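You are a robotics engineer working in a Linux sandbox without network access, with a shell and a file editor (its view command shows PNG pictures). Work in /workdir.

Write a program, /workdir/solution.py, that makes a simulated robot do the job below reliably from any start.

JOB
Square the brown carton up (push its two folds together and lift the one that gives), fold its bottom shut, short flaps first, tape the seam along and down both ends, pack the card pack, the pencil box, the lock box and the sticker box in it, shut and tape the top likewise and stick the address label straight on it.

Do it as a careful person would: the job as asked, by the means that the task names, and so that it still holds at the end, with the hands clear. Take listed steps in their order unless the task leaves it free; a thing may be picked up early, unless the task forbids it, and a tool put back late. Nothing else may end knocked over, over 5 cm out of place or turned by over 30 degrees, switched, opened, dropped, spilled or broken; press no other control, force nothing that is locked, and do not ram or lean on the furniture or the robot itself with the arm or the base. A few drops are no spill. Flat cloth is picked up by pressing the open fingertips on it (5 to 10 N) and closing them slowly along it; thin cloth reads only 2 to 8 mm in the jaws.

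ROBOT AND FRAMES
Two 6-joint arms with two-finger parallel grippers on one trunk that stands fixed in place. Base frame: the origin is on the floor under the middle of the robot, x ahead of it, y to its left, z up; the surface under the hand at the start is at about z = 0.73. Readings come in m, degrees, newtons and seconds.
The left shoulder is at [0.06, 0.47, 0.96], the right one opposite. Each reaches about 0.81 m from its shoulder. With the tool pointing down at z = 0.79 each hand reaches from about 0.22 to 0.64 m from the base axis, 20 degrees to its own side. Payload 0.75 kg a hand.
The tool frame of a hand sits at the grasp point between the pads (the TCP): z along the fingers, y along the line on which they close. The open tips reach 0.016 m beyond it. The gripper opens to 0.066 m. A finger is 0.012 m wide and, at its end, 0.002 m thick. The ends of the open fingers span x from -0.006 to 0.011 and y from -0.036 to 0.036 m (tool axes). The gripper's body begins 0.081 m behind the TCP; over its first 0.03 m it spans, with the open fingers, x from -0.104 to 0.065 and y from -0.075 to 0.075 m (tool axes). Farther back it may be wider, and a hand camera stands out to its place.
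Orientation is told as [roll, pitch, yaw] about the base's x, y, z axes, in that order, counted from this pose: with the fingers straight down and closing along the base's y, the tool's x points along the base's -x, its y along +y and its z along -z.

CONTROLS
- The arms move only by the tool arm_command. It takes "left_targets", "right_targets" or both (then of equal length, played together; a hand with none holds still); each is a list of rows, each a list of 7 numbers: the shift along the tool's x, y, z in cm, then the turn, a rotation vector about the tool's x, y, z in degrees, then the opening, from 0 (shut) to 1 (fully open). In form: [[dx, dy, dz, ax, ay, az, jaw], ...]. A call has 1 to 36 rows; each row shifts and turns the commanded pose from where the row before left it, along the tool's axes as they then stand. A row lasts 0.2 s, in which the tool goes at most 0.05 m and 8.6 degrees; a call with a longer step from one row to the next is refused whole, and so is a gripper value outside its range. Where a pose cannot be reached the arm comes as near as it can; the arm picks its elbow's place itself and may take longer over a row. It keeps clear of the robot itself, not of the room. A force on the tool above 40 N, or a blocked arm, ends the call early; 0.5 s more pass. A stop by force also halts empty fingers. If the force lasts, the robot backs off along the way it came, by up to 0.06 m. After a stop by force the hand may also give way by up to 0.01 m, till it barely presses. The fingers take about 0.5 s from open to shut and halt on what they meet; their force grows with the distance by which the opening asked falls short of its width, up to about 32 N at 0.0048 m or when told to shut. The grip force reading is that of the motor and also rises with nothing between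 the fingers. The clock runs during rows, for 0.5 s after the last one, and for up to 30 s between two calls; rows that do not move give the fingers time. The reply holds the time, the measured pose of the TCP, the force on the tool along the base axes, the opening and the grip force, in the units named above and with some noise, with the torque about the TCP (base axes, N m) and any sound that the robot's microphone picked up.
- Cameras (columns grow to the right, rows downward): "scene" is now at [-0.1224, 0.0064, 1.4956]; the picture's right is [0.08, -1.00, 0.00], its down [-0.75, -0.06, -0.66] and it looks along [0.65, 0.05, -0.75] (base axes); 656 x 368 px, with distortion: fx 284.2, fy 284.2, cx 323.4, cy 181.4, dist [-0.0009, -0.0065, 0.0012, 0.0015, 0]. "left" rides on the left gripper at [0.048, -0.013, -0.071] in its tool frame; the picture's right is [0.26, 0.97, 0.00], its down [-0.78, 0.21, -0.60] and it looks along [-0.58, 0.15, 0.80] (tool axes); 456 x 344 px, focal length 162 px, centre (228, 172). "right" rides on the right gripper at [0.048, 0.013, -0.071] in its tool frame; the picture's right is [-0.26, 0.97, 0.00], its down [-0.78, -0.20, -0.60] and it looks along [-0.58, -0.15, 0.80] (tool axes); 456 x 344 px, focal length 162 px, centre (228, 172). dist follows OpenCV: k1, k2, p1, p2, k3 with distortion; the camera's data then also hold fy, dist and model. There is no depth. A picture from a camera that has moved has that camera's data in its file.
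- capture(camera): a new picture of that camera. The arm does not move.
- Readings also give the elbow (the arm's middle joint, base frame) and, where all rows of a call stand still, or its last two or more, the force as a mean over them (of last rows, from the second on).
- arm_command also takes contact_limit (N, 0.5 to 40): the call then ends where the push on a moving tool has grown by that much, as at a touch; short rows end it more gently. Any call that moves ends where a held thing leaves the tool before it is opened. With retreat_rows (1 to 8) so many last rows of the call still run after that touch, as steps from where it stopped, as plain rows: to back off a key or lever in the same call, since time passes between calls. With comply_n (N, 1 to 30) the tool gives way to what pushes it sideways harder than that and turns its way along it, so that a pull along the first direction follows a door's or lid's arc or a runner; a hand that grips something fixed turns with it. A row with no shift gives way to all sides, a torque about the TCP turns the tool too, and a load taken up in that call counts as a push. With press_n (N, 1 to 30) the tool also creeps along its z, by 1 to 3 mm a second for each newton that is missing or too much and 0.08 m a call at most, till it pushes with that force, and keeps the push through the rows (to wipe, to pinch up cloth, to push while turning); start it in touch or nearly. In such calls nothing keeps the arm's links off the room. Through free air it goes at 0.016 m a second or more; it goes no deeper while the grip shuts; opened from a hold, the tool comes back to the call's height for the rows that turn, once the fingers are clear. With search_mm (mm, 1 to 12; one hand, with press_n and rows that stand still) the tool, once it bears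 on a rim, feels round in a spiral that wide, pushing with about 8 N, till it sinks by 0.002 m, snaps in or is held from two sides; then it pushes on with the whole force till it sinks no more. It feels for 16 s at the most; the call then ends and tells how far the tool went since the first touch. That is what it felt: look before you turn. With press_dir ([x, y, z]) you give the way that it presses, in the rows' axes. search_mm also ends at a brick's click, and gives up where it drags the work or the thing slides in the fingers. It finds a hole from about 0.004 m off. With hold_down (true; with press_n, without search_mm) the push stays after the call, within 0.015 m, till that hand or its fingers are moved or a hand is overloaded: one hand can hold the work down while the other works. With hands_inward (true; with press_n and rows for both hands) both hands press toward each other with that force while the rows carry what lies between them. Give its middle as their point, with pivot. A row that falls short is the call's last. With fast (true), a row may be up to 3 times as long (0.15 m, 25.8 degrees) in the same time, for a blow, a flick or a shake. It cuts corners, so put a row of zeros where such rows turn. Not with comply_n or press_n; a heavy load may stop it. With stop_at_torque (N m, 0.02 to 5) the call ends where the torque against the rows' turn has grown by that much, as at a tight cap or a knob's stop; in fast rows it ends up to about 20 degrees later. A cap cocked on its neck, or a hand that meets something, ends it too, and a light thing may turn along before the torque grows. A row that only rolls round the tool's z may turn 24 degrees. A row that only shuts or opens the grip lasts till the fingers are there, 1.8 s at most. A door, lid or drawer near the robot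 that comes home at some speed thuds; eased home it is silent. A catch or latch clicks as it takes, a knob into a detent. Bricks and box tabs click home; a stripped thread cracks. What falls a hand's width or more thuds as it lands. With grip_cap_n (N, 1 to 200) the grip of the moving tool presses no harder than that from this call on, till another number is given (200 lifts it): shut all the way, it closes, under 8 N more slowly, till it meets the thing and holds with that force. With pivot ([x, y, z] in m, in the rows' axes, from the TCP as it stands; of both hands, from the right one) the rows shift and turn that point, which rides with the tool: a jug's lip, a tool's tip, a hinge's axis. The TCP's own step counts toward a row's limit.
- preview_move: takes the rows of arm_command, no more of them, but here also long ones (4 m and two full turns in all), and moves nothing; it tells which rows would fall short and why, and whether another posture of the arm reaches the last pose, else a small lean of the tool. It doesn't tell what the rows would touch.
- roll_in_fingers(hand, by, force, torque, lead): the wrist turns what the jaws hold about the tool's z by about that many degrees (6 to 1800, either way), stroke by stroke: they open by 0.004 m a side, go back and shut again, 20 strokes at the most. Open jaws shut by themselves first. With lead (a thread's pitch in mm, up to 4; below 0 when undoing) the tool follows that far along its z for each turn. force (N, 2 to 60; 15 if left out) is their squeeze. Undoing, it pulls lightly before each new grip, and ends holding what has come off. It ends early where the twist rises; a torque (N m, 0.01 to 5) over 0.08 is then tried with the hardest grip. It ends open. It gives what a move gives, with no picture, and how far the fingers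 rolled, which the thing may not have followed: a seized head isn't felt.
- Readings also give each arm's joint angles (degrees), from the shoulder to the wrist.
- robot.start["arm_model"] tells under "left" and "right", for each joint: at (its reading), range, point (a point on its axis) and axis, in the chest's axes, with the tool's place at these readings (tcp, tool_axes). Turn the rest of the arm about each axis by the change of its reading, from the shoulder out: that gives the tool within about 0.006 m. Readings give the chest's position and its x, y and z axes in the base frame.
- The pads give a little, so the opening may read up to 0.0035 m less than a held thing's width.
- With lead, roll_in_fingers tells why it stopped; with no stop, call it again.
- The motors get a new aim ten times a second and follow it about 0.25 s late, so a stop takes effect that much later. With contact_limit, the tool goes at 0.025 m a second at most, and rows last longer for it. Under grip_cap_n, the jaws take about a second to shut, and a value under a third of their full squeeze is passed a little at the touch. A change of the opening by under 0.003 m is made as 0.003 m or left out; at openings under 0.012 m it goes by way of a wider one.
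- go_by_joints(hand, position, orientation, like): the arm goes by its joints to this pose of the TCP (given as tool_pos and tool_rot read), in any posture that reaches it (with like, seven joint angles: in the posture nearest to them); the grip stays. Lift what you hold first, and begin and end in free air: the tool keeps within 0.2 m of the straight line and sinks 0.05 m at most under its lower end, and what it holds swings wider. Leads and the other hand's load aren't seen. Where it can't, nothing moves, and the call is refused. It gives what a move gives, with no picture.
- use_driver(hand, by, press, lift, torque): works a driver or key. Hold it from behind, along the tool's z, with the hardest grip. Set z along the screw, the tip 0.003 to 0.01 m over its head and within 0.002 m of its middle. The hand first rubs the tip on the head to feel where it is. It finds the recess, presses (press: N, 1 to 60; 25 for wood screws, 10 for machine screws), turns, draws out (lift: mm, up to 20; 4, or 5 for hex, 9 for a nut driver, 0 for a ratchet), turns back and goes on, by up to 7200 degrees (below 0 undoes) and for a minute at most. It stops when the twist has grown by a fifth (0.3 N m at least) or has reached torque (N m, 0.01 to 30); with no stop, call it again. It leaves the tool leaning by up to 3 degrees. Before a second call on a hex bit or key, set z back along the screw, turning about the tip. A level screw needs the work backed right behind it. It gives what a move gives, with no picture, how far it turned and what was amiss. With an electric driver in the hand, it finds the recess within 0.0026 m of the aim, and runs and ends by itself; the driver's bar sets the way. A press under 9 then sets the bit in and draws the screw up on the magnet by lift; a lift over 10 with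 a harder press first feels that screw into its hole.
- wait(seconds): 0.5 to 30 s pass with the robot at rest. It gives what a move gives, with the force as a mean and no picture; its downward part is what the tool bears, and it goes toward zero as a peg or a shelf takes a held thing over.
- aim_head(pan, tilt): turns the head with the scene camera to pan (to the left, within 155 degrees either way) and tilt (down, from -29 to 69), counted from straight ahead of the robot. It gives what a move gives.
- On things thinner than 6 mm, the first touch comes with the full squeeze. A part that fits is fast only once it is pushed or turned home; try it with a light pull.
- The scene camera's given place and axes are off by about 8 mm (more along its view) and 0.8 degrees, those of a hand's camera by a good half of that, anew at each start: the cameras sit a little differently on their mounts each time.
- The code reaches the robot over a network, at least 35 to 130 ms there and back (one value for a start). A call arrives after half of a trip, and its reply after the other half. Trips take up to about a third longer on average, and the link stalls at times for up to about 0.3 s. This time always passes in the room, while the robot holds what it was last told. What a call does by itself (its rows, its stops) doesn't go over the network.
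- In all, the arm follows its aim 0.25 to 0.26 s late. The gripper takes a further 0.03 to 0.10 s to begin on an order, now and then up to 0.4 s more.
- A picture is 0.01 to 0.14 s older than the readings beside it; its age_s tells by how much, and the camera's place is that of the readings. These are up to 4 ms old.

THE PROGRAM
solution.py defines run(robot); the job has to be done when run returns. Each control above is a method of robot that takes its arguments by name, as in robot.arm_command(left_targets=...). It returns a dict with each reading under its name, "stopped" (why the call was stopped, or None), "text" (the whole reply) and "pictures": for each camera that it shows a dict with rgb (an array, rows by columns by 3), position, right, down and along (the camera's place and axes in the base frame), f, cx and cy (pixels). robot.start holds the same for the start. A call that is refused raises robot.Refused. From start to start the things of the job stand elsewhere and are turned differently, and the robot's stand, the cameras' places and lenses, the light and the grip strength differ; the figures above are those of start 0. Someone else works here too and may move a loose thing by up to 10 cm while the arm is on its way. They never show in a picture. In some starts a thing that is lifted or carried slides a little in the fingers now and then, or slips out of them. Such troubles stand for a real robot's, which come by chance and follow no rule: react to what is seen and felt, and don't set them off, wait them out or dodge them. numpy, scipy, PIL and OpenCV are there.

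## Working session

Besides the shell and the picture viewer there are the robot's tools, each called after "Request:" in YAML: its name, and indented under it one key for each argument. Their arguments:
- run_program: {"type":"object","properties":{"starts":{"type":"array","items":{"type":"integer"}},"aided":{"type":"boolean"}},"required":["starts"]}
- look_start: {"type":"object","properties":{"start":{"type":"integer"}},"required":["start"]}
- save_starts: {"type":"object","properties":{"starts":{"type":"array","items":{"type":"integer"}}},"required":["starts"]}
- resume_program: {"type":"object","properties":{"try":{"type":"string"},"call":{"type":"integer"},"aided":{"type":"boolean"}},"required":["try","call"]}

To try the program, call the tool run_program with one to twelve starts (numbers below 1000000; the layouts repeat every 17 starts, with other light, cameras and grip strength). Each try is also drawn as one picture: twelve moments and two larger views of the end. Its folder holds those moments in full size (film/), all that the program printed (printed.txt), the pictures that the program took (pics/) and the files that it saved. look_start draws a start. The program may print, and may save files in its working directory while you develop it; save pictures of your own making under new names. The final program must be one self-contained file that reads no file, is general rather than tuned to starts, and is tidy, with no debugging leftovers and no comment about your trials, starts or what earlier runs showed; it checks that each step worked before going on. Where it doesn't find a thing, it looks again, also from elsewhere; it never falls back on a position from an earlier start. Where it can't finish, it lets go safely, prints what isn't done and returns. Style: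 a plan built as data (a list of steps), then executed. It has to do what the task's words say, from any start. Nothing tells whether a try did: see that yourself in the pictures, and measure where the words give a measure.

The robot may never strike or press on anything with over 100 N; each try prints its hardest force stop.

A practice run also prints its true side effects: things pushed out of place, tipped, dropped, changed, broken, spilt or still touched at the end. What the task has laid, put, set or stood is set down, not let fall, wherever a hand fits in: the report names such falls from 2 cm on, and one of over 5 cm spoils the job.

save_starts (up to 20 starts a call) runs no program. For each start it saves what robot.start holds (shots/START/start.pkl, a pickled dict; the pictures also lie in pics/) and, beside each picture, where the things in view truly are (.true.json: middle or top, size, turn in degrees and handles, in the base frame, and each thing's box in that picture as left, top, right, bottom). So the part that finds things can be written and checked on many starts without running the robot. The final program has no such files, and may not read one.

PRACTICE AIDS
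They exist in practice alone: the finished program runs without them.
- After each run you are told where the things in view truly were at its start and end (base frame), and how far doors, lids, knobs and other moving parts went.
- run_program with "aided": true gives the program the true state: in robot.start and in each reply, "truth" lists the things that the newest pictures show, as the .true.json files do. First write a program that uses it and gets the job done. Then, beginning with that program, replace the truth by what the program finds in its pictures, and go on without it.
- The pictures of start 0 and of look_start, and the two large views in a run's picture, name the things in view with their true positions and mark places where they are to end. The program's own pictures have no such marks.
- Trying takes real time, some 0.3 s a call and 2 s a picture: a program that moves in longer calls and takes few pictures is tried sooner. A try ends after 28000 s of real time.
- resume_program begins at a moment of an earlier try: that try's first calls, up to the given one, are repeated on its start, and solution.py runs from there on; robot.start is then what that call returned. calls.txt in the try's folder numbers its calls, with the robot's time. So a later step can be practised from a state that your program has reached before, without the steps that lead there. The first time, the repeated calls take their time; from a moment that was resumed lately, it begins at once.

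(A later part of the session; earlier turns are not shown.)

```bash
cd /workdir; wc -l src/*.py; cat src/76_tape.py
```

```text
   143 src/10_geometry.py
    90 src/20_arm.py
   234 src/30_vision.py
   260 src/40_things.py
    45 src/45_carton.py
   257 src/50_hands.py
    49 src/55_survey.py
    95 src/60_holds.py
    69 src/62_sketches.py
   109 src/65_job.py
   135 src/70_boxes.py
   107 src/72_erect.py
    91 src/74_fold.py
   158 src/76_tape.py
    77 src/77_turn.py
    67 src/80_label.py
    48 src/90_plan.py
  2034 total
# ---------------------------------------------------------------- taping

GUN_WEIGHT, GUN_MIDDLE = 4.0, np.array([0.03, -0.01, 0])
ROLLING_FORCE, HARDEST_ROLLING, END_WALL = 5.8, 8.5, HALF_LONG + BOARD
Face = namedtuple("Face", "normal level along raises")  # raises: the handle's angle at places along the face
FAR_WALL = Face(-Y, END_WALL, Z, ((0, 0.04), (81, 77)))
TOP = Face(Z, LID, Y, ((-0.1, 0.03, 0.1), (56, 52, 40)))
NEAR_WALL = Face(Y, END_WALL, Z, ((0, 0.04), (35, 31)))
SEAM, TAIL = np.linspace(-0.099, 0.099, 12), LID - np.array([0.011, 0.03, 0.05])


def hold_gun(job, hold):
    job.gun_hold = hold
    job.hands.load["right"] = Load(GUN_WEIGHT, app(inv(hold), GUN_MIDDLE), app(inv(hold), GUN_POINTS))


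def lying_grip(hands, spot):
    """The grip on the lying gun that keeps the wrist farthest from its stops."""
    grips = {roll: raised(on_table(spot), GUN_HEIGHT) @ gun_grip(roll) for roll in (0, 3, -3, 6, -6)}
    spare = lambda grip: min(8, *(hands.spare("right", raised(grip, up)) for up in (0, 0.04, 0.08)))
    return grips[max(grips, key=lambda roll: spare(grips[roll]) - 0.3 * abs(roll))]


def take_gun(job):
    hands = job.hands
    if hands.load["right"].weight:
        return
    for _ in range(4):
        spot = job.spots["gun"] if "gun" in job.spots else job.look_for("gun", "right")
        hands.travel({"right": raised(lying_grip(hands, spot), 0.075)}, {"right": 1})
        if np.linalg.norm((job.look_for("gun", "right") - spot)[:2]) > 0.015:
            continue
        grip = lying_grip(hands, job.spots["gun"])
        hands.move({"right": raised(grip, 0.045)}, step=0.02)
        hands.settle("right")
        hands.move({"right": grip}, step=0.012)
        hands.grip({"right": 0})
        if abs(hands.gap("right") - HANDLE[1][1]) < 0.003:
            hold_gun(job, GUN_HANGING)
            job.gun_home = job.spots["gun"] if job.gun_home is None else job.gun_home
            with suppress(Slipped):
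                hands.move({"right": raised(grip, 0.08)}, step=0.012)
                return job.note("gun", None)
        hands.grip({"right": 1})
        hands.move({"right": raised(grip, 0.075)}, step=0.02)
    raise Trouble("the tape gun would not be gripped")


def put_gun_back(job):
    hands = job.hands
    take_gun(job)
    grip = lying_grip(hands, job.gun_home)
    hands.travel({"right": raised(grip, 0.1)})
    hands.settle("right", within=0.003)
    hands.move({"right": raised(grip, 0.012)}, step=0.012)
    hands.load["right"] = NO_LOAD
    hands.move({"right": pressing("right", grip, -2 * Z)}, step=0.005)
    hands.grip({"right": 1})
    hands.move({"right": raised(grip, 0.075)}, step=0.02)
    job.note("gun", job.gun_home)
    job.look_for("gun", "right")


def see_gun_in_hand(job):
    hands = job.hands
    views = [hands.view(name) for name in ("right", "scene")]
    hold = lambda values: nudged(job.gun_hold, values)
    fit = Fit(views, lambda values: roll_shape(hands.at("right") @ inv(hold(values))), np.zeros(6), [0.005, 0.001, 0.005, 1, 8, 1])
    if fit.score < 0.35:
        raise Trouble("the tape gun does not sit in the hand as it should")
    hold_gun(job, hold(fit.values))


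class Roller:
    """Rolls the gun over the carton with a steady force, which the wrist's moment tells."""

    def __init__(self, job):
        self.hands, self.place, self.seat = job.hands, place_of(job.carton), job.gun_hold
        self.gap, self.face, self.steer = job.hands.gap("right"), FAR_WALL, np.zeros(3)

    def moment(self):
        arm = self.hands.at("right")[:3, :3] @ self.hands.load["right"].middle
        return (self.hands.moment("right") - np.cross(arm, -GUN_WEIGHT * Z)) @ self.place[:3, 0]

    def hold(self):
        """Under load the handle turns between the fingers, and prises them apart."""
        turn = np.interp(self.hands.gap("right") - self.gap, (0, 0.0012, 0.0035, 0.006), (0, 7, 13.5, 19))
        return T(self.seat[:3, 3], rotm(Ry(-24) @ Z * turn * (1 if self.face is NEAR_WALL else -1)) @ self.seat[:3, :3])

    def middle(self):
        return app(inv(self.place) @ self.hands.at("right") @ inv(self.hold()), ROLLER)

    def force(self):
        return self.moment() / np.cross(self.middle() - app(inv(self.place), self.hands.at("right")[:3, 3]), self.face.normal)[0]

    def off(self):
        return self.middle() @ self.face.normal - self.face.level - ROLLER_RADIUS

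    def pose(self, face, station, off, more=0.0):
        """The hand's pose with the roller this far off a face and the handle raised so much more than usual."""
        x, y, z = (face.level + ROLLER_RADIUS + off) * face.normal + station * face.along + self.steer
        return gun_at(self.place, y, z, np.interp(station, *face.raises) + more, x) @ self.hold()

    def press(self, station, force, aside=0.0):
        face = self.face
        push, roller = -force * self.place[:3, :3] @ face.normal, app(inv(self.hold()), ROLLER)
        pose = self.pose(face, station, np.clip(self.off(), -0.014, 0.02))
        self.hands.move({"right": pressing("right", pose, push, roller)}, step=0.008, turn=4)
        miss = (station * face.along + aside * X - self.middle()) * (1 - np.abs(face.normal))
        self.steer = np.clip(self.steer + 0.4 * miss, -0.01, 0.01)

    def roll(self, face, stations, aside=0.0):
        """Presses on at each station until tape is heard to come off the roll; tells where it was."""
        self.face, self.steer, asked, laid = face, self.steer * X, 4.0, []
        for station in stations:
            since = len(self.hands.heard)
            for _ in range(8):
                self.press(station, asked, aside)
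                felt, ripped = self.force(), "rip" in self.hands.heard[since:]
                asked = np.clip(asked + np.clip(0.6 * ((ROLLING_FORCE if ripped else HARDEST_ROLLING) - felt), -2, 1), 3, 11)
                if self.off() < -0.016:
                    raise Trouble("the carton has given way under the roller")
                if ripped or felt > HARDEST_ROLLING - 1:
                    break
            laid.append(ripped)
        self.steer = self.steer * X
        return laid


def brace(job, x, y, face):
    """The left hand holds the carton down, and against the roller's push on this face."""
    place = place_of(job.carton)
    job.hands.move({"left": pressing("left", holding(place, x, y), 2.5 * place[:3, :3] @ face.normal - 16 * Z)}, step=0.01)


def tape(job):
    hands = job.hands
    hands.travel({"right": raised(Roller(job).pose(FAR_WALL, TAIL[1], 0.025), 0.08)})
    see_gun_in_hand(job)
    roller = Roller(job)
    hands.move({"right": [raised(roller.pose(FAR_WALL, TAIL[1], 0.025), 0.08), roller.pose(FAR_WALL, TAIL[1], 0.012)]}, step=0.02)
    hands.settle("right", within=0.003)
    brace(job, -0.018, 0.04, FAR_WALL)
    roller.roll(FAR_WALL, TAIL[[1, 2, 1, 0]])
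    hands.move({"right": [roller.pose(FAR_WALL, TAIL[0], 0.012), roller.pose(FAR_WALL, LID + 0.022, 0.01), roller.pose(TOP, SEAM[0], 0.008)]}, step=0.01, turn=4)
    brace(job, -0.018, 0.04, TOP)
    roller.roll(TOP, SEAM[:5])
    hold_down(job, 0.052, 0.06)
    roller.roll(TOP, SEAM[5:])
    hands.move({"right": [roller.pose(TOP, END_WALL, 0.005), roller.pose(NEAR_WALL, LID + 0.016, 0.008), roller.pose(NEAR_WALL, TAIL[0], 0.01)]}, step=0.01, turn=4)
    hold_down(job, 0.0, 0.04)
    brace(job, 0.0, 0.04, NEAR_WALL)
    roller.roll(NEAR_WALL, TAIL)
    hands.move({"right": [roller.pose(NEAR_WALL, TAIL[1], 0.025, 10), roller.pose(NEAR_WALL, LID + 0.08, 0.03, 25)]}, step=0.012)
    hands.move({"left": holding(place_of(job.carton), 0.01, 0.04, 0.06)})
    hands.rest("left")
```

```bash
cd /workdir; cat src/90_plan.py src/80_label.py; cat go.sh rs.sh; cat dev/wrap.py
```

```text
# ---------------------------------------------------------------- the plan

Step = namedtuple("Step", "name action back", defaults=(0,))  # after a trouble the work goes on from so many steps back
PLAN = [
    Step("look over the table", survey),
    Step("choose where to work", choose_spots),
    Step("make room", make_room),
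    Step("bring the flat carton into reach", slide_flat),
    Step("square the carton up", square_up, 1),
    Step("stand it bottom up", stand_up),
    Step("fold the bottom's short flaps", fold_short_flaps),
    Step("fold the bottom's long flaps", fold_long_flaps, 1),
    Step("take the tape gun", take_gun),
    Step("tape the bottom", tape),
    Step("put the gun back", put_gun_back),
    Step("turn the carton over", turn_over),
    Step("spread its long flaps", spread_flaps),
    *(Step("pack the " + name, partial(pack, name=name)) for name in ITEMS),
    Step("fold the top's short flaps", fold_short_flaps),
    Step("fold the top's long flaps", fold_long_flaps, 1),
    Step("take the tape gun again", take_gun),
    Step("tape the top", tape),
    Step("put the gun away", put_gun_back),
    Step("take the label", take_label),
    Step("stick the label on", stick_label),
]
TRIES = 3


def carry_out(job, at=0):
    """Works through the plan; gives the steps that are not done."""
    troubles = [0] * len(PLAN)
    while at < len(PLAN):
        try:
            PLAN[at].action(job)
            at += 1
        except (Trouble, job.hands.robot.Refused) as trouble:
            print(f"Trouble in the step '{PLAN[at].name}': {trouble}")
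            troubles[at] += 1
            if troubles[at] == TRIES:
                break
            at -= PLAN[at].back
    return PLAN[at:]


def run(robot):
    undone = carry_out(Job(robot))
    print("Not done: " + "; ".join(step.name for step in undone) if undone else "The job is done.")
# ---------------------------------------------------------------- the label

PEEL = ((-0.014, -0.026, 0.015, 25), (-0.008, -0.024, 0.023, 40), (0, -0.02, 0.031, 55), (0.008, -0.014, 0.04, 65), (0.024, 0, 0.06, 70))
LABEL_GOAL = T([0.036, 0, LID], Rz(-90))


def label_pinch(label, x, y, z, pitch):
    """The left hand's fingers above and under a corner of the label."""
    return label @ tip([x, y, z], Ry(pitch) @ pointing(X, Z))


def see_label(views, near, spread):
    """The place of the label that lies level near this place, or None."""
    place = lambda values: near @ T(values[:3], Rz(values[3]))
    fits = [Fit(views, lambda values: label_shape(place(values)), [x, y, 0, 0], spread) for x in (0, -0.012, 0.012) for y in (0, -0.01, 0.01)]
    best = max(fits, key=lambda fit: fit.score * (fit.seen > 7))
    return place(best.values) if best.score > 0.5 and best.seen > 7 else None


def take_label(job):
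    hands = job.hands
    hands.rest()
    feeder = on_table(job.look_for("feeder"))
    label = feeder @ T([-LABEL_AHEAD, 0, LABEL_HEIGHT])
    hands.travel({"left": label_pinch(label, -0.07, -0.024, 0.04, 25)}, {"left": 0.3})
    view = hands.view("left")
    view.uncover(box_points(feeder, FEEDER_SIZE, 1))
    label = see_label([view], label, (0.008, 0.008, 0.003, 5))
    if label is None:
        raise Trouble("the label is not on its feeder")
    hands.move({"left": label_pinch(label, -0.045, -0.026, 0.003, 12)}, step=0.012)
    hands.settle("left", within=0.0015)
    hands.move({"left": label_pinch(label, -0.017, -0.026, 0.003, 12)}, step=0.008)
    hands.grip({"left": 0})
    if not 0.0002 < hands.gap("left") < 0.002:
        hands.grip({"left": 0.3})
        hands.move({"left": label_pinch(label, -0.06, -0.026, 0.01, 15)}, step=0.01)
        raise Trouble("the label is not between the fingers")
    job.label_pinch = app(inv(label), hands.tips("left"))
    hands.move({"left": [label_pinch(label, *state) for state in PEEL]}, step=0.004, turn=4)


def stick_label(job):
    """The left hand lays the label on the lid, and lets go once the right hand holds it down."""
    hands = job.hands
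    job.see_carton("right", flaps=0.5)
    goal, (x, y, _) = place_of(job.carton) @ LABEL_GOAL, job.label_pinch
    laying = lambda z: label_pinch(goal, x + 0.1 * z, y, z, 29)
    dab = lambda x, y, z: goal @ tip([x, y, z], Rz(110) @ Ry(-25) @ DOWN)
    hands.travel({"left": laying(0.07), "right": shifted(dab(0.015, 0, 0.08), -0.06 * goal[:3, 1])}, {"right": 0})
    hands.move({"left": laying(0.035)}, step=0.012)
    hands.settle("left")
    hands.move({"left": pressing("left", laying(0.002), -2 * Z)}, step=0.005)
    hands.move({"right": [dab(0.012, 0, 0.04), dab(0.012, 0, 0.005), pressing("right", dab(0.012, 0, 0), -8 * Z)]}, step=0.012)
    hands.grip({"left": 0.15})
    hands.move({"left": [backed(laying(0.002), 0.015), backed(laying(0.004), 0.05)]}, step=0.005)
    hands.rest("left")
    for x, y in ((-0.018, -0.026), (-0.018, 0.026), (0.018, 0.026), (0.018, -0.026), (0, 0)):
        hands.move({"right": [raised(hands.at("right"), 0.016), dab(x, y, 0.012), dab(x, y, 0), pressing("right", dab(x, y, 0), -8 * Z)]}, step=0.01)
    hands.move({"right": dab(0, 0, 0.05)}, step=0.015)
    hands.rest()
    label = see_label([hands.view(name) for name in ("scene", *SIDE)], goal, (0.01, 0.01, 0.001, 10))
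    if label is None:
        raise Trouble("the label is not on the carton")
    print("label", spot_of(inv(goal) @ label))


#!/bin/bash
cd /workdir; echo "$1" > /tmp/opt.py; ./mk.sh /tmp/opt.py
#!/bin/bash
# rs.sh RUNGLOB CALL [python lines] : build solution.py with the job of that call (between marks: next mark's job, commanded poses replayed)
cd /workdir; echo "$3" > /tmp/opt.py; ./mk.sh /tmp/opt.py
python3 - <<PY
import pickle,base64,glob,io,sys
d=glob.glob('runs/$1')[0]; M=pickle.load(open(d+'/marks.pkl','rb')); n=$2; print(d)
if n in M: m=M[n]
else:
    import solution as S, numpy as np
    a=max(k for k in M if k<n); b=min([k for k in M if k>n] or [a])
    j0,step,_,truth=S.Unpick(io.BytesIO(M[a])).load(); job=S.Unpick(io.BytesIO(M[b])).load()[0]; h=job.hands
    h.sent=dict(j0.hands.sent); h.jaw=dict(j0.hands.jaw)
    L=[i for i in pickle.load(open(d+'/log.pkl','rb')) if i[0] not in('joints','start')]; first=min(M)
    for name,k,r in L[a-first:n-first]:
        if 'left_tool_pos' in r: h.reading=r
        for hd in S.SIDE:
            for row in k.get(hd+'_targets',[]): h.sent[hd]=h.sent[hd]@S.T(np.array(row[:3])/100,S.rotm(row[3:6])); h.jaw[hd]=row[6]
            if r.get('stopped') and hd+'_targets' in k: h.sent[hd]=h.read(hd)
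    h.aim={hd:h.true(hd,h.sent[hd]) for hd in S.SIDE}
    for hd in S.SIDE:
        e=S.apart(h.aim[hd],h.at(hd))[0]
        if e<.025: h.aim[hd]=h.at(hd)
    f=io.BytesIO(); S.Pick(f).dump((job,step,n,truth)); m=f.getvalue()
open('solution.py','a').write('\nINIT=%r\n'%base64.b64encode(m).decode())
PY


# ======================= dev only
import pickle, time, base64, sys, traceback
np.set_printoptions(precision=3, suppress=True, linewidth=190)
class Log:
    def __init__(s, robot):
        s.robot = robot; s.Refused = robot.Refused; s.start = robot.start; s.t0 = time.time(); s.n = 0; s.truth = {}; s.fresh = {}
        s.items = [('start', {}, s.strip(robot.start))]; s.marks = {}
    def strip(s, r):
        if 'truth' in r: s.fresh = {t['name']: t for t in r['truth']}; s.truth.update(s.fresh)
        r = dict(r); r['pictures'] = {c: {k: v for k, v in p.items() if k != 'rgb'} for c, p in r.get('pictures', {}).items()}
        return r
    def __getattr__(s, n):
        def f(**k):
            r = getattr(s.robot, n)(**k); s.n += 1; s.items.append((n, k, s.strip(r)))
            if r.get('stopped'): print('   STOP', r['stopped'][:110])
            for key in r:
                if 'out of reach' in key: print('   SHORT', key[:12], str(r[key])[:150])
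            return r
        return f
f0 = lambda v: ','.join(f'{x:.0f}' for x in v)
_play = Hands.play
def play(s, paths, jaws=None, **o):
    n = len(s.heard); ok = _play(s, paths, jaws, **o); fr = sys._getframe(1)
    while fr.f_code.co_name in ('move', 'grip', 'settle', 'travel', 'rest', '<lambda>', '<dictcomp>'): last = fr.f_code.co_name; fr = fr.f_back
    print(f"#{LOG.n} {s.reading['t']:.0f}s {fr.f_code.co_name}:{sys._getframe(1).f_code.co_name}", *(f"{h[0]} {f0(s.at(h)[:3,3]*1000)} e {f0((s.at(h)-s.aim[h])[:3,3]*1000)} F {f0(s.reading[h+'_ft_force'])} g {s.gap(h)*1000:.1f} |" for h in paths), s.heard[n:].strip())
    if sys._getframe(1).f_code.co_name in PROBE: probe()
    LOG.items.append(('joints', {}, {h: (sys._getframe(1).f_code.co_name, joints_for(h, s.sent[h])[0], joints_for(h, s.read(h))[0], joints_for(h, s.aim[h])[0] - s.offsets[h], s.heading[h].copy(), s.trim[h].copy()) for h in paths} | {'pictures': {}}))
    return ok
Hands.play = play
def mark(job, step=None):
    h = job.hands; r = h.robot; h.robot = None
    f = io.BytesIO(); Pick(f).dump((job, step, LOG.n, LOG.truth)); LOG.marks[LOG.n] = f.getvalue(); h.robot = r
import io
class Pick(pickle.Pickler):
    def persistent_id(s, o): return o.__name__ if isinstance(o, type) and globals().get(o.__name__) is o else None
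class Unpick(pickle.Unpickler):
    def persistent_load(s, n): return globals()[n]
JOB = [None]
def true_gun(job):
    from scipy.optimize import least_squares
    g = LOG.fresh['red tape gun']; d = np.subtract(g['handles'][0], g['centre']); guess = (job.hands.at('right') @ inv(job.gun_hold))[:3, :3]
    def res(v):
        R = rotm(v) @ guess
        return np.r_[(R @ [-.0937, -.017, 0] - d) * 1000, wrap(np.degrees(np.arctan2(R[1, 0], R[0, 0])) - g['yaw']) * np.hypot(R[0, 0], R[1, 0]) * 2, (np.degrees(np.arccos(R[2, 2])) - g['tilt']) * 2, v * .05]
    return T(g['centre'], rotm(least_squares(res, np.zeros(3)).x) @ guess)
LASTP = [None]
def true_place(job):
    own = place_of(job.carton); F = LOG.fresh; g = lambda n: np.array(F['brown carton ' + n]['centre'])
    side = 'top' if job.carton.height == ON_BOTTOM else 'bottom'; a, b = f'front {side} flap', f'back {side} flap'
    if all('brown carton ' + n in F and F['brown carton ' + n]['now'] > 80 for n in (a, b)):
        d = g(a) - g(b); LASTP[0] = T([*(g(a) + g(b))[:2] / 2, own[2, 3]], Rz(job.carton.spot[2] + wrap(np.degrees(np.arctan2(d[1], d[0])) - job.carton.spot[2], 180)))
    if 'brown carton inside' in F:
        c = F['brown carton inside']; LASTP[0] = T([*c['top'][:2], own[2, 3]], Rz(job.carton.spot[2] + wrap(c['yaw'] + 90 - job.carton.spot[2], 180)))
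    return own if LASTP[0] is None else LASTP[0]
def gun_state(job):
    G = true_gun(job); H = inv(G) @ job.hands.at('right'); L = inv(true_place(job)) @ G
    return f"|roller {f0(app(L, ROLLER) * 1000)} t {np.degrees(np.arctan2(-L[2, 0], -L[1, 0])):.0f} gz {f0(np.degrees(L[1:3, 2]))} H {f0(H[:3, 3] * 1000)} {f0(rotv(H[:3, :3] @ Rz(180) @ DOWN))} M {job.hands.moment('right') @ place_of(job.carton)[:3, 0]:.2f}"
def state(tag=''):
    o = []
    for n, t in LOG.fresh.items():
        if 'now' in t:
            if 'flap' in n and abs(t['now']) < 1.5 or ('back wall' in n or 'right wall' in n) and 'brown carton left wall' in LOG.fresh: continue
            o.append(''.join(w[0] for w in n.split()[2:]).upper() + f"={t['now']:.0f}")
    g = lambda n: np.array(LOG.fresh['brown carton ' + n]['centre'])
    for a, b, turn in (('left wall', 'right wall', -90), ('left top flap', 'right top flap', -90), ('left bottom flap', 'right bottom flap', -90)):
        if all('brown carton ' + n in LOG.fresh for n in (a, b)):
            d = g(a) - g(b); o.append(f"at {f0((g(a)+g(b))*500)} yaw {wrap(np.degrees(np.arctan2(d[1],d[0]))+turn-45,180)+45:.0f}"); break
    if JOB[0] and JOB[0].hands.load['right'].weight > 2 and 'red tape gun' in LOG.fresh: o.append(gun_state(JOB[0]))
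    print('   TRUE', tag, ' '.join(sorted(o)))
PROBE = set(); STOP = None; INIT = None
def probe(tag=''):
    LOG.capture(camera='scene'); state(tag)
_move = Hands.move
def move(s, *a, **k):
    _move(s, *a, **k)
    if sys._getframe(1).f_code.co_name in PROBE: probe()
Hands.move = move
class Halt(Exception): pass
def traced(k, step):
    def action(job):
        mark(job, k); JOB[0] = job
        if STOP and step.name.startswith(STOP): raise Halt()
        print(f'== {LOG.n} [{k}] {step.name}'); step.action(job)
        if k == 1: print('   chosen', {n: v.round(3).tolist() for n, v in job.chosen.items()})
        if job.carton: probe(); c = job.carton; print('   OWN at', f0(np.array(c.spot) * [1000, 1000, 1]), 'skew', round(c.skew), 'flaps', f0(c.flaps))
    return step._replace(action=action)
PLAN = [traced(k, step) for k, step in enumerate(PLAN)]
_run = run
def resumed(robot):
    job, step, LOG.n, LOG.truth = Unpick(io.BytesIO(base64.b64decode(INIT))).load(); job.hands.robot = robot; JOB[0] = job
    if 'body' in globals(): body(job)
    else: carry_out(job, step)
def run(robot):
    global LOG
    LOG = Log(robot); out = sys.stdout; sys.stdout = open('log.txt', 'w', buffering=1)
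    try: (resumed if INIT else _run)(LOG)
    except Halt: pass
    except Exception: traceback.print_exc(file=sys.stdout)
    finally:
        pickle.dump(LOG.items, open('log.pkl', 'wb')); pickle.dump(LOG.marks, open('marks.pkl', 'wb')); print('real', round(time.time() - LOG.t0)); sys.stdout.close(); sys.stdout = out
def once(*names):
    """dev: no second try of these steps"""
    def guard(step):
        def action(job):
            try: step.action(job)
            except Trouble as t: print('Trouble', t); probe(); raise Halt()
        return step._replace(action=action)
    PLAN[:] = [guard(s) if any(s.name.startswith(n) for n in names) else s for s in PLAN]
```

```bash
cd /workdir; cat src/60_holds.py src/65_job.py; cat dev/b3.py
```

```text
# ---------------------------------------------------------------- where the hands go on the carton

END = {"left": 1.0, "right": -1.0}
DIAGONAL, AJAR = 36.0, 0.12
TIP_CORNER = (-0.006, 0, 0.016)
ROLLER, ROLLER_RADIUS = np.array([0.136, -0.051, 0]), 0.0135
GUN_HANGING = T([-0.05, -0.018, -0.002], Ry(-41) @ DOWN @ Rz(180))


def fold_touch(flat, hand, y, z, lean):
    """Both fingertips against one fold of the flat carton, their heels no lower than the table."""
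    return flat @ tip([0, y, max(z, 0.016 * np.sin(np.radians(lean)) + 0.003 * (hand == "right"))], Rz(-90 * END[hand]) @ Ry(-lean) @ DOWN, TIP_CORNER)


def opening(flat, angle, roll, leans, force):
    """Both hands pushing on the folds while the carton opens to this angle, rolled over its right lower crease."""
    crease = np.array([-HALF_LONG, BOARD])
    left = crease + (2 * HALF_LONG + BOARD) * Rz(roll)[:2, 0] - [0, 0.002 - roll * 0.0003]
    right = crease + (2 * HALF_WIDE + BOARD) * Rz(180 - angle + roll)[:2, 0] - [0, 0.006 - roll * 0.0003]
    push = flat[:3, :3] @ [0, *unit(left - right) * force]
    pushes = -push * [1, 1, 0] - 0.15 * force * Z, push
    return {hand: (fold_touch(flat, hand, *point, lean), push) for hand, point, lean, push in zip(SIDE, (left, right), leans, pushes)}


def roof_pinch(skew, pitch=30):
    """The right hand on the upper bottom flap of the lying carton, in the carton's place; the flap bends with the pitch."""
    hinge = (HALF_WIDE + BOARD / 2) * Rz(skew)[:, 0] + [0, -0.005, LONG_HINGE]
    return T(hinge, Ry(pitch)) @ T((FLAP - 0.012) * Z, Ry(90) @ Rz(25) @ pointing(X, -Z))


def flap_pinch(place, flap, angle, skew=0.0, slack=0.0, firm=0.0):
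    """The outer fingertip on a flap, whose end clears the inner finger by the slack; in a firm pinch the fingers lie along it.

    Gives the pose, the way that the finger pushes, and the jaws' opening.
    """
    along, reach, tilt, leans = {0: (-0.086, 0.05, -12 - 18 * firm, (25, 6, 22, 40, 40)),
                                 2: (-0.012, 0.056, 0, (25, 6, 20, 28, 28))}.get(flap, (0, 0.054, 0, (30, 6, 24, 43, 48)))
    lean = np.interp(angle, (-40, 0, 45, 90, 115), leans) * (1 - firm) - angle * firm
    across = np.radians(min(abs(angle + lean), 90))
    gap = BOARD * np.cos(across) + (FLAP - reach) * np.sin(across) + slack
    hinge = place @ T(turn=Rz(90 * flap - 90)) @ T([along, (HALF_WIDE, HALF_LONG)[flap % 2], (LONG_HINGE, SHORT_HINGE)[flap % 2]], Rz(skew))
    pose = hinge @ tip(Rx(angle) @ [0, BOARD, reach], Rx(-lean) @ Ry(tilt) @ DOWN, (0, gap / 2, 0.016))
    return pose @ T(turn=Rz(180 * (flap > 0))), -hinge[:3, :3] @ Rx(angle) @ Y, gap / WIDE_OPEN


def toggle(place, x, y, z, lean=33, away=0):
    """The right hand's open fingers over both short flaps, leaning over the right wall."""
    return place @ tip([x, y, SHORT_HINGE + z], Rx(away) @ Ry(-lean) @ DOWN)


def straddling(place):
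    """The right hand's open fingers, one on each long flap."""
    return place @ tip([0, -0.012, LID], Rz(-90) @ DOWN)


def holding(place, x, y, z=0.0, lean=72):
    """The left hand's lower finger on the shut flaps: either steep, on its tip, or flat, on its back. In between, its tip digs in."""
    return place @ tip([x, y, LID + z + 0.004 * (lean > 60)], Rz(-90) @ Rx(-lean) @ Ry(-12) @ DOWN, (0, AJAR * WIDE_OPEN / 2, 0.016))


def item_grip(turn, pitch, along=0.0, height=0.005):
    """The fingers on the long sides of a box, in the box's place."""
    return T(turn=Rz(turn)) @ tip([along, 0, height + 0.006 * abs(np.sin(np.radians(pitch)))], Ry(pitch) @ DOWN)


def stack_place(place, end, height):
    """The place of a box in the carton, in the half toward this end."""
    return place @ T([0, end * 0.0505, 2 * BOARD - ON_BOTTOM + height], Rz(-90 * end))


def spreading(place, hand, angle):
    """Shut fingers inside a long flap, pushing it outward to this angle; the left hand has the right flap."""
    side = place @ T(turn=Rz(90 + 90 * END[hand]))
    return side @ tip([HALF_WIDE, 0, LONG_HINGE] + Ry(-angle) @ [-0.004, 0, 0.058], Rx(12 - 12 * END[hand]) @ Ry(12) @ DOWN)


def gun_grip(roll):
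    """The right hand on the gun's handle, so aslant that the handle's tail soon rests against the hand."""
    return T([-0.05, -0.017, -0.002], Rx(roll) @ Ry(-36) @ DOWN @ Rz(180))


def gun_at(place, y, z, raise_by, x=0.0):
    """The gun's place with its roller's middle there and its handle raised toward the near end."""
    turn = np.array([-Y, Z, -X]).T @ Rz(-raise_by)
    return place @ T(np.array([x, y, z]) - turn @ ROLLER, turn)


def corner_grip(line, hand, roll, pitch, off=0.0):
    """Open fingers round an upright edge of the carton; the line's x runs through two such edges."""
    end = END[hand]
    turn = pointing(-end * X, end * Y)
    turn = turn if turn[2, 0] > 0 else turn @ Rz(180)
    return line @ T(turn=Rx(-roll)) @ T([end * 0.102, 0, 0], Rz(DIAGONAL - 45)) @ tip([end * off, 0, 0], Ry(-end * pitch) @ turn)


# ---------------------------------------------------------------- what is known of the table

THINGS = ("flat", "gun", "feeder", *ITEMS)
UNSEEN = {"things": [(on_table([0.45, 0, 0]), (0.56, 1.4, 0.08))], "leaflet": [(on_table([0.7, -0.2, 0]), (0.22, 0.6, 0.3))]}


class Job:
    def __init__(self, robot):
        self.hands = Hands(robot)
        self.hands.room = dict(UNSEEN)
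        self.spots, self.packed, self.chosen = {}, {}, {}
        self.table = self.carton = self.gun_home = self.gun_hold = self.label_pinch = None

    def note(self, name, spot):
        """Takes down where a thing lies; None when it has left the table."""
        if spot is None:
            self.spots.pop(name, None)
            self.hands.room.pop(name, None)
        else:
            self.spots[name], self.hands.room[name] = np.array(spot, float), boxes_of(name, spot)

    def note_carton(self, carton=None, **changes):
        self.carton = (carton or self.carton)._replace(**changes)
        self.hands.room["carton"] = [carton_box(self.carton)]

    def outlooks(self, *free):
        """Sets of views: from where the cameras are, then with the free hands at other places."""
        yield [self.hands.view(name) for name in ("scene", *free)]
        for k in (None, 1, 3, 5):
            try:
                self.hands.travel({hand: pose_at(hand, REST[hand] if k is None else SURVEY[hand][k]) for hand in free})
            except Trouble:
                continue
            yield [self.hands.view(name) for name in ("scene", *free)]

    def look_for(self, name, *free):
        for views in self.outlooks(*free):
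            spot = find(views, name, self.spots.get(name))
            if spot is not None:
                self.note(name, spot)
                return spot
        raise Trouble(f"the {name} is nowhere to be seen")

    def see_carton(self, *cameras, shift=0.01, skew=1.0, flaps=3.0):
        """Fits the carton to new pictures; the numbers tell how sure its last state is. False if it isn't there."""
        views = [self.hands.view(name) for name in ("scene", *cameras)]
        state = lambda values: self.carton._replace(spot=values[:3], skew=values[3], flaps=tuple(values[4:]))
        fit = Fit(views, lambda values: carton_shape(state(values)), [*self.carton.spot, self.carton.skew, *self.carton.flaps],
                  [shift, shift, shift * 400, skew, *np.broadcast_to(flaps, 4)])
        if fit.score < 0.4 or fit.seen < 20:
            return False
        self.note_carton(state(fit.values))
        return True

    def on_top(self, points):
        """How far points keep inside the table's edge."""
        return (app(inv(self.table), points)[:, :2] * [1, -1]).min()

    def room_at(self, drawn, spot):
        """The room that a sketch laid at a spot leaves to each thing and to the robot's own limits."""
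        place = on_table(spot)
        points = app(place, drawn.points)
        room = {name: min(box_distance(points, *box).min() for box in self.hands.room[name]) for name in self.spots if name != "flat"}
        room["reach"] = 0.003 * min(self.hands.spare(hand, place @ pose) for hand, pose in drawn.poses)
        room["robot"] = min(off_the_robot(hand_points(place @ pose, 1)) for _, pose in drawn.poses) + 0.012
        room["table"] = self.on_top(app(place, drawn.feet))
        return room

    def merit(self, drawn, spot):
        """Up to 2 cm of room counts; a box that has to be moved aside costs a little."""
        room = self.room_at(drawn, spot)
        fixed = np.minimum([value for name, value in room.items() if name not in ITEMS], 0.02)
        return fixed.min() + 0.1 * fixed.sum() - 0.0015 * sum(room.get(name, 1) < 0.012 for name in ITEMS)

    def choose(self, stage, xs, ys, turns, cost=lambda spot: 0):
        spots = map(np.array, itertools.product(xs, ys, turns))
        self.chosen[stage] = max(spots, key=lambda spot: self.merit(SKETCHES[stage], spot) - cost(spot))

    def reserved(self):
        """Points that the coming stages will take up, down at the small boxes' height."""
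        places = [(on_table(spot), SKETCHES[stage]) for stage, spot in self.chosen.items()]
        if "flat" in self.spots:
            places.append((mix(on_table(self.spots["flat"]), on_table(self.chosen["popping"]), 0.5), sketch([], [box_points(FLAT_MIDDLE, FLAT_SIZE)], None)))
        return np.vstack([app(place, drawn.points[drawn.points[:, 2] < 0.055]) for place, drawn in places])


def survey(job):
    """Finds all things, and tunes the arms and cameras to them."""
    hands = job.hands
    hands.call("aim_head", pan=-6, tilt=50)
    for hand in SIDE:
        hands.anchor(hand)
    hands.rest()
    views = [hands.view("scene")]
    for stations in zip(*SURVEY.values()):
        hands.travel({hand: pose_at(hand, joints) for hand, joints in zip(SIDE, stations)})
        views += [hands.view(hand) for hand in SIDE]
    spots = {name: spot for name in THINGS for spot in [find(views[:1], name)] if spot is not None}
    spots = tune(hands, views, spots)
    job.table = find_table(views[0])
    spots.update(feeder=find(views[:1], "feeder"), leaflet=find_leaflet(views[0]))
    for name in THINGS:
        if spots.get(name) is None:
            spots[name] = job.look_for(name, *SIDE)
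    hands.room = {"leaflet": UNSEEN["leaflet"]} if spots["leaflet"] is None else {}
    for name, spot in spots.items():
        job.note(name, spot)


def body(job):
    tape(job); hands=job.hands; probe()
    hands.travel({"right": raised(Roller(job).pose(TOP, -.05, 0.02), 0.05)}); see_gun_in_hand(job); job.see_carton(flaps=.5)
    for sgn in (-1,1):
        print('=== aside',sgn); roller=Roller(job); roller.face=TOP
        for k,x in enumerate((.008,.011,.014,.017,.02,.024)):
            roller.place=place_of(job.carton)@T([sgn*x,0,0]); roller.steer*=0
            hands.move({"right": roller.pose(TOP, SEAM[3+k], 0.008)},step=.015); roller.roll(TOP,SEAM[3+k:4+k]); hands.move({"right": roller.pose(TOP, SEAM[3+k], 0.008)},step=.015)
        hands.move({"right": roller.pose(TOP, -.05, 0.12)},step=.02)
```

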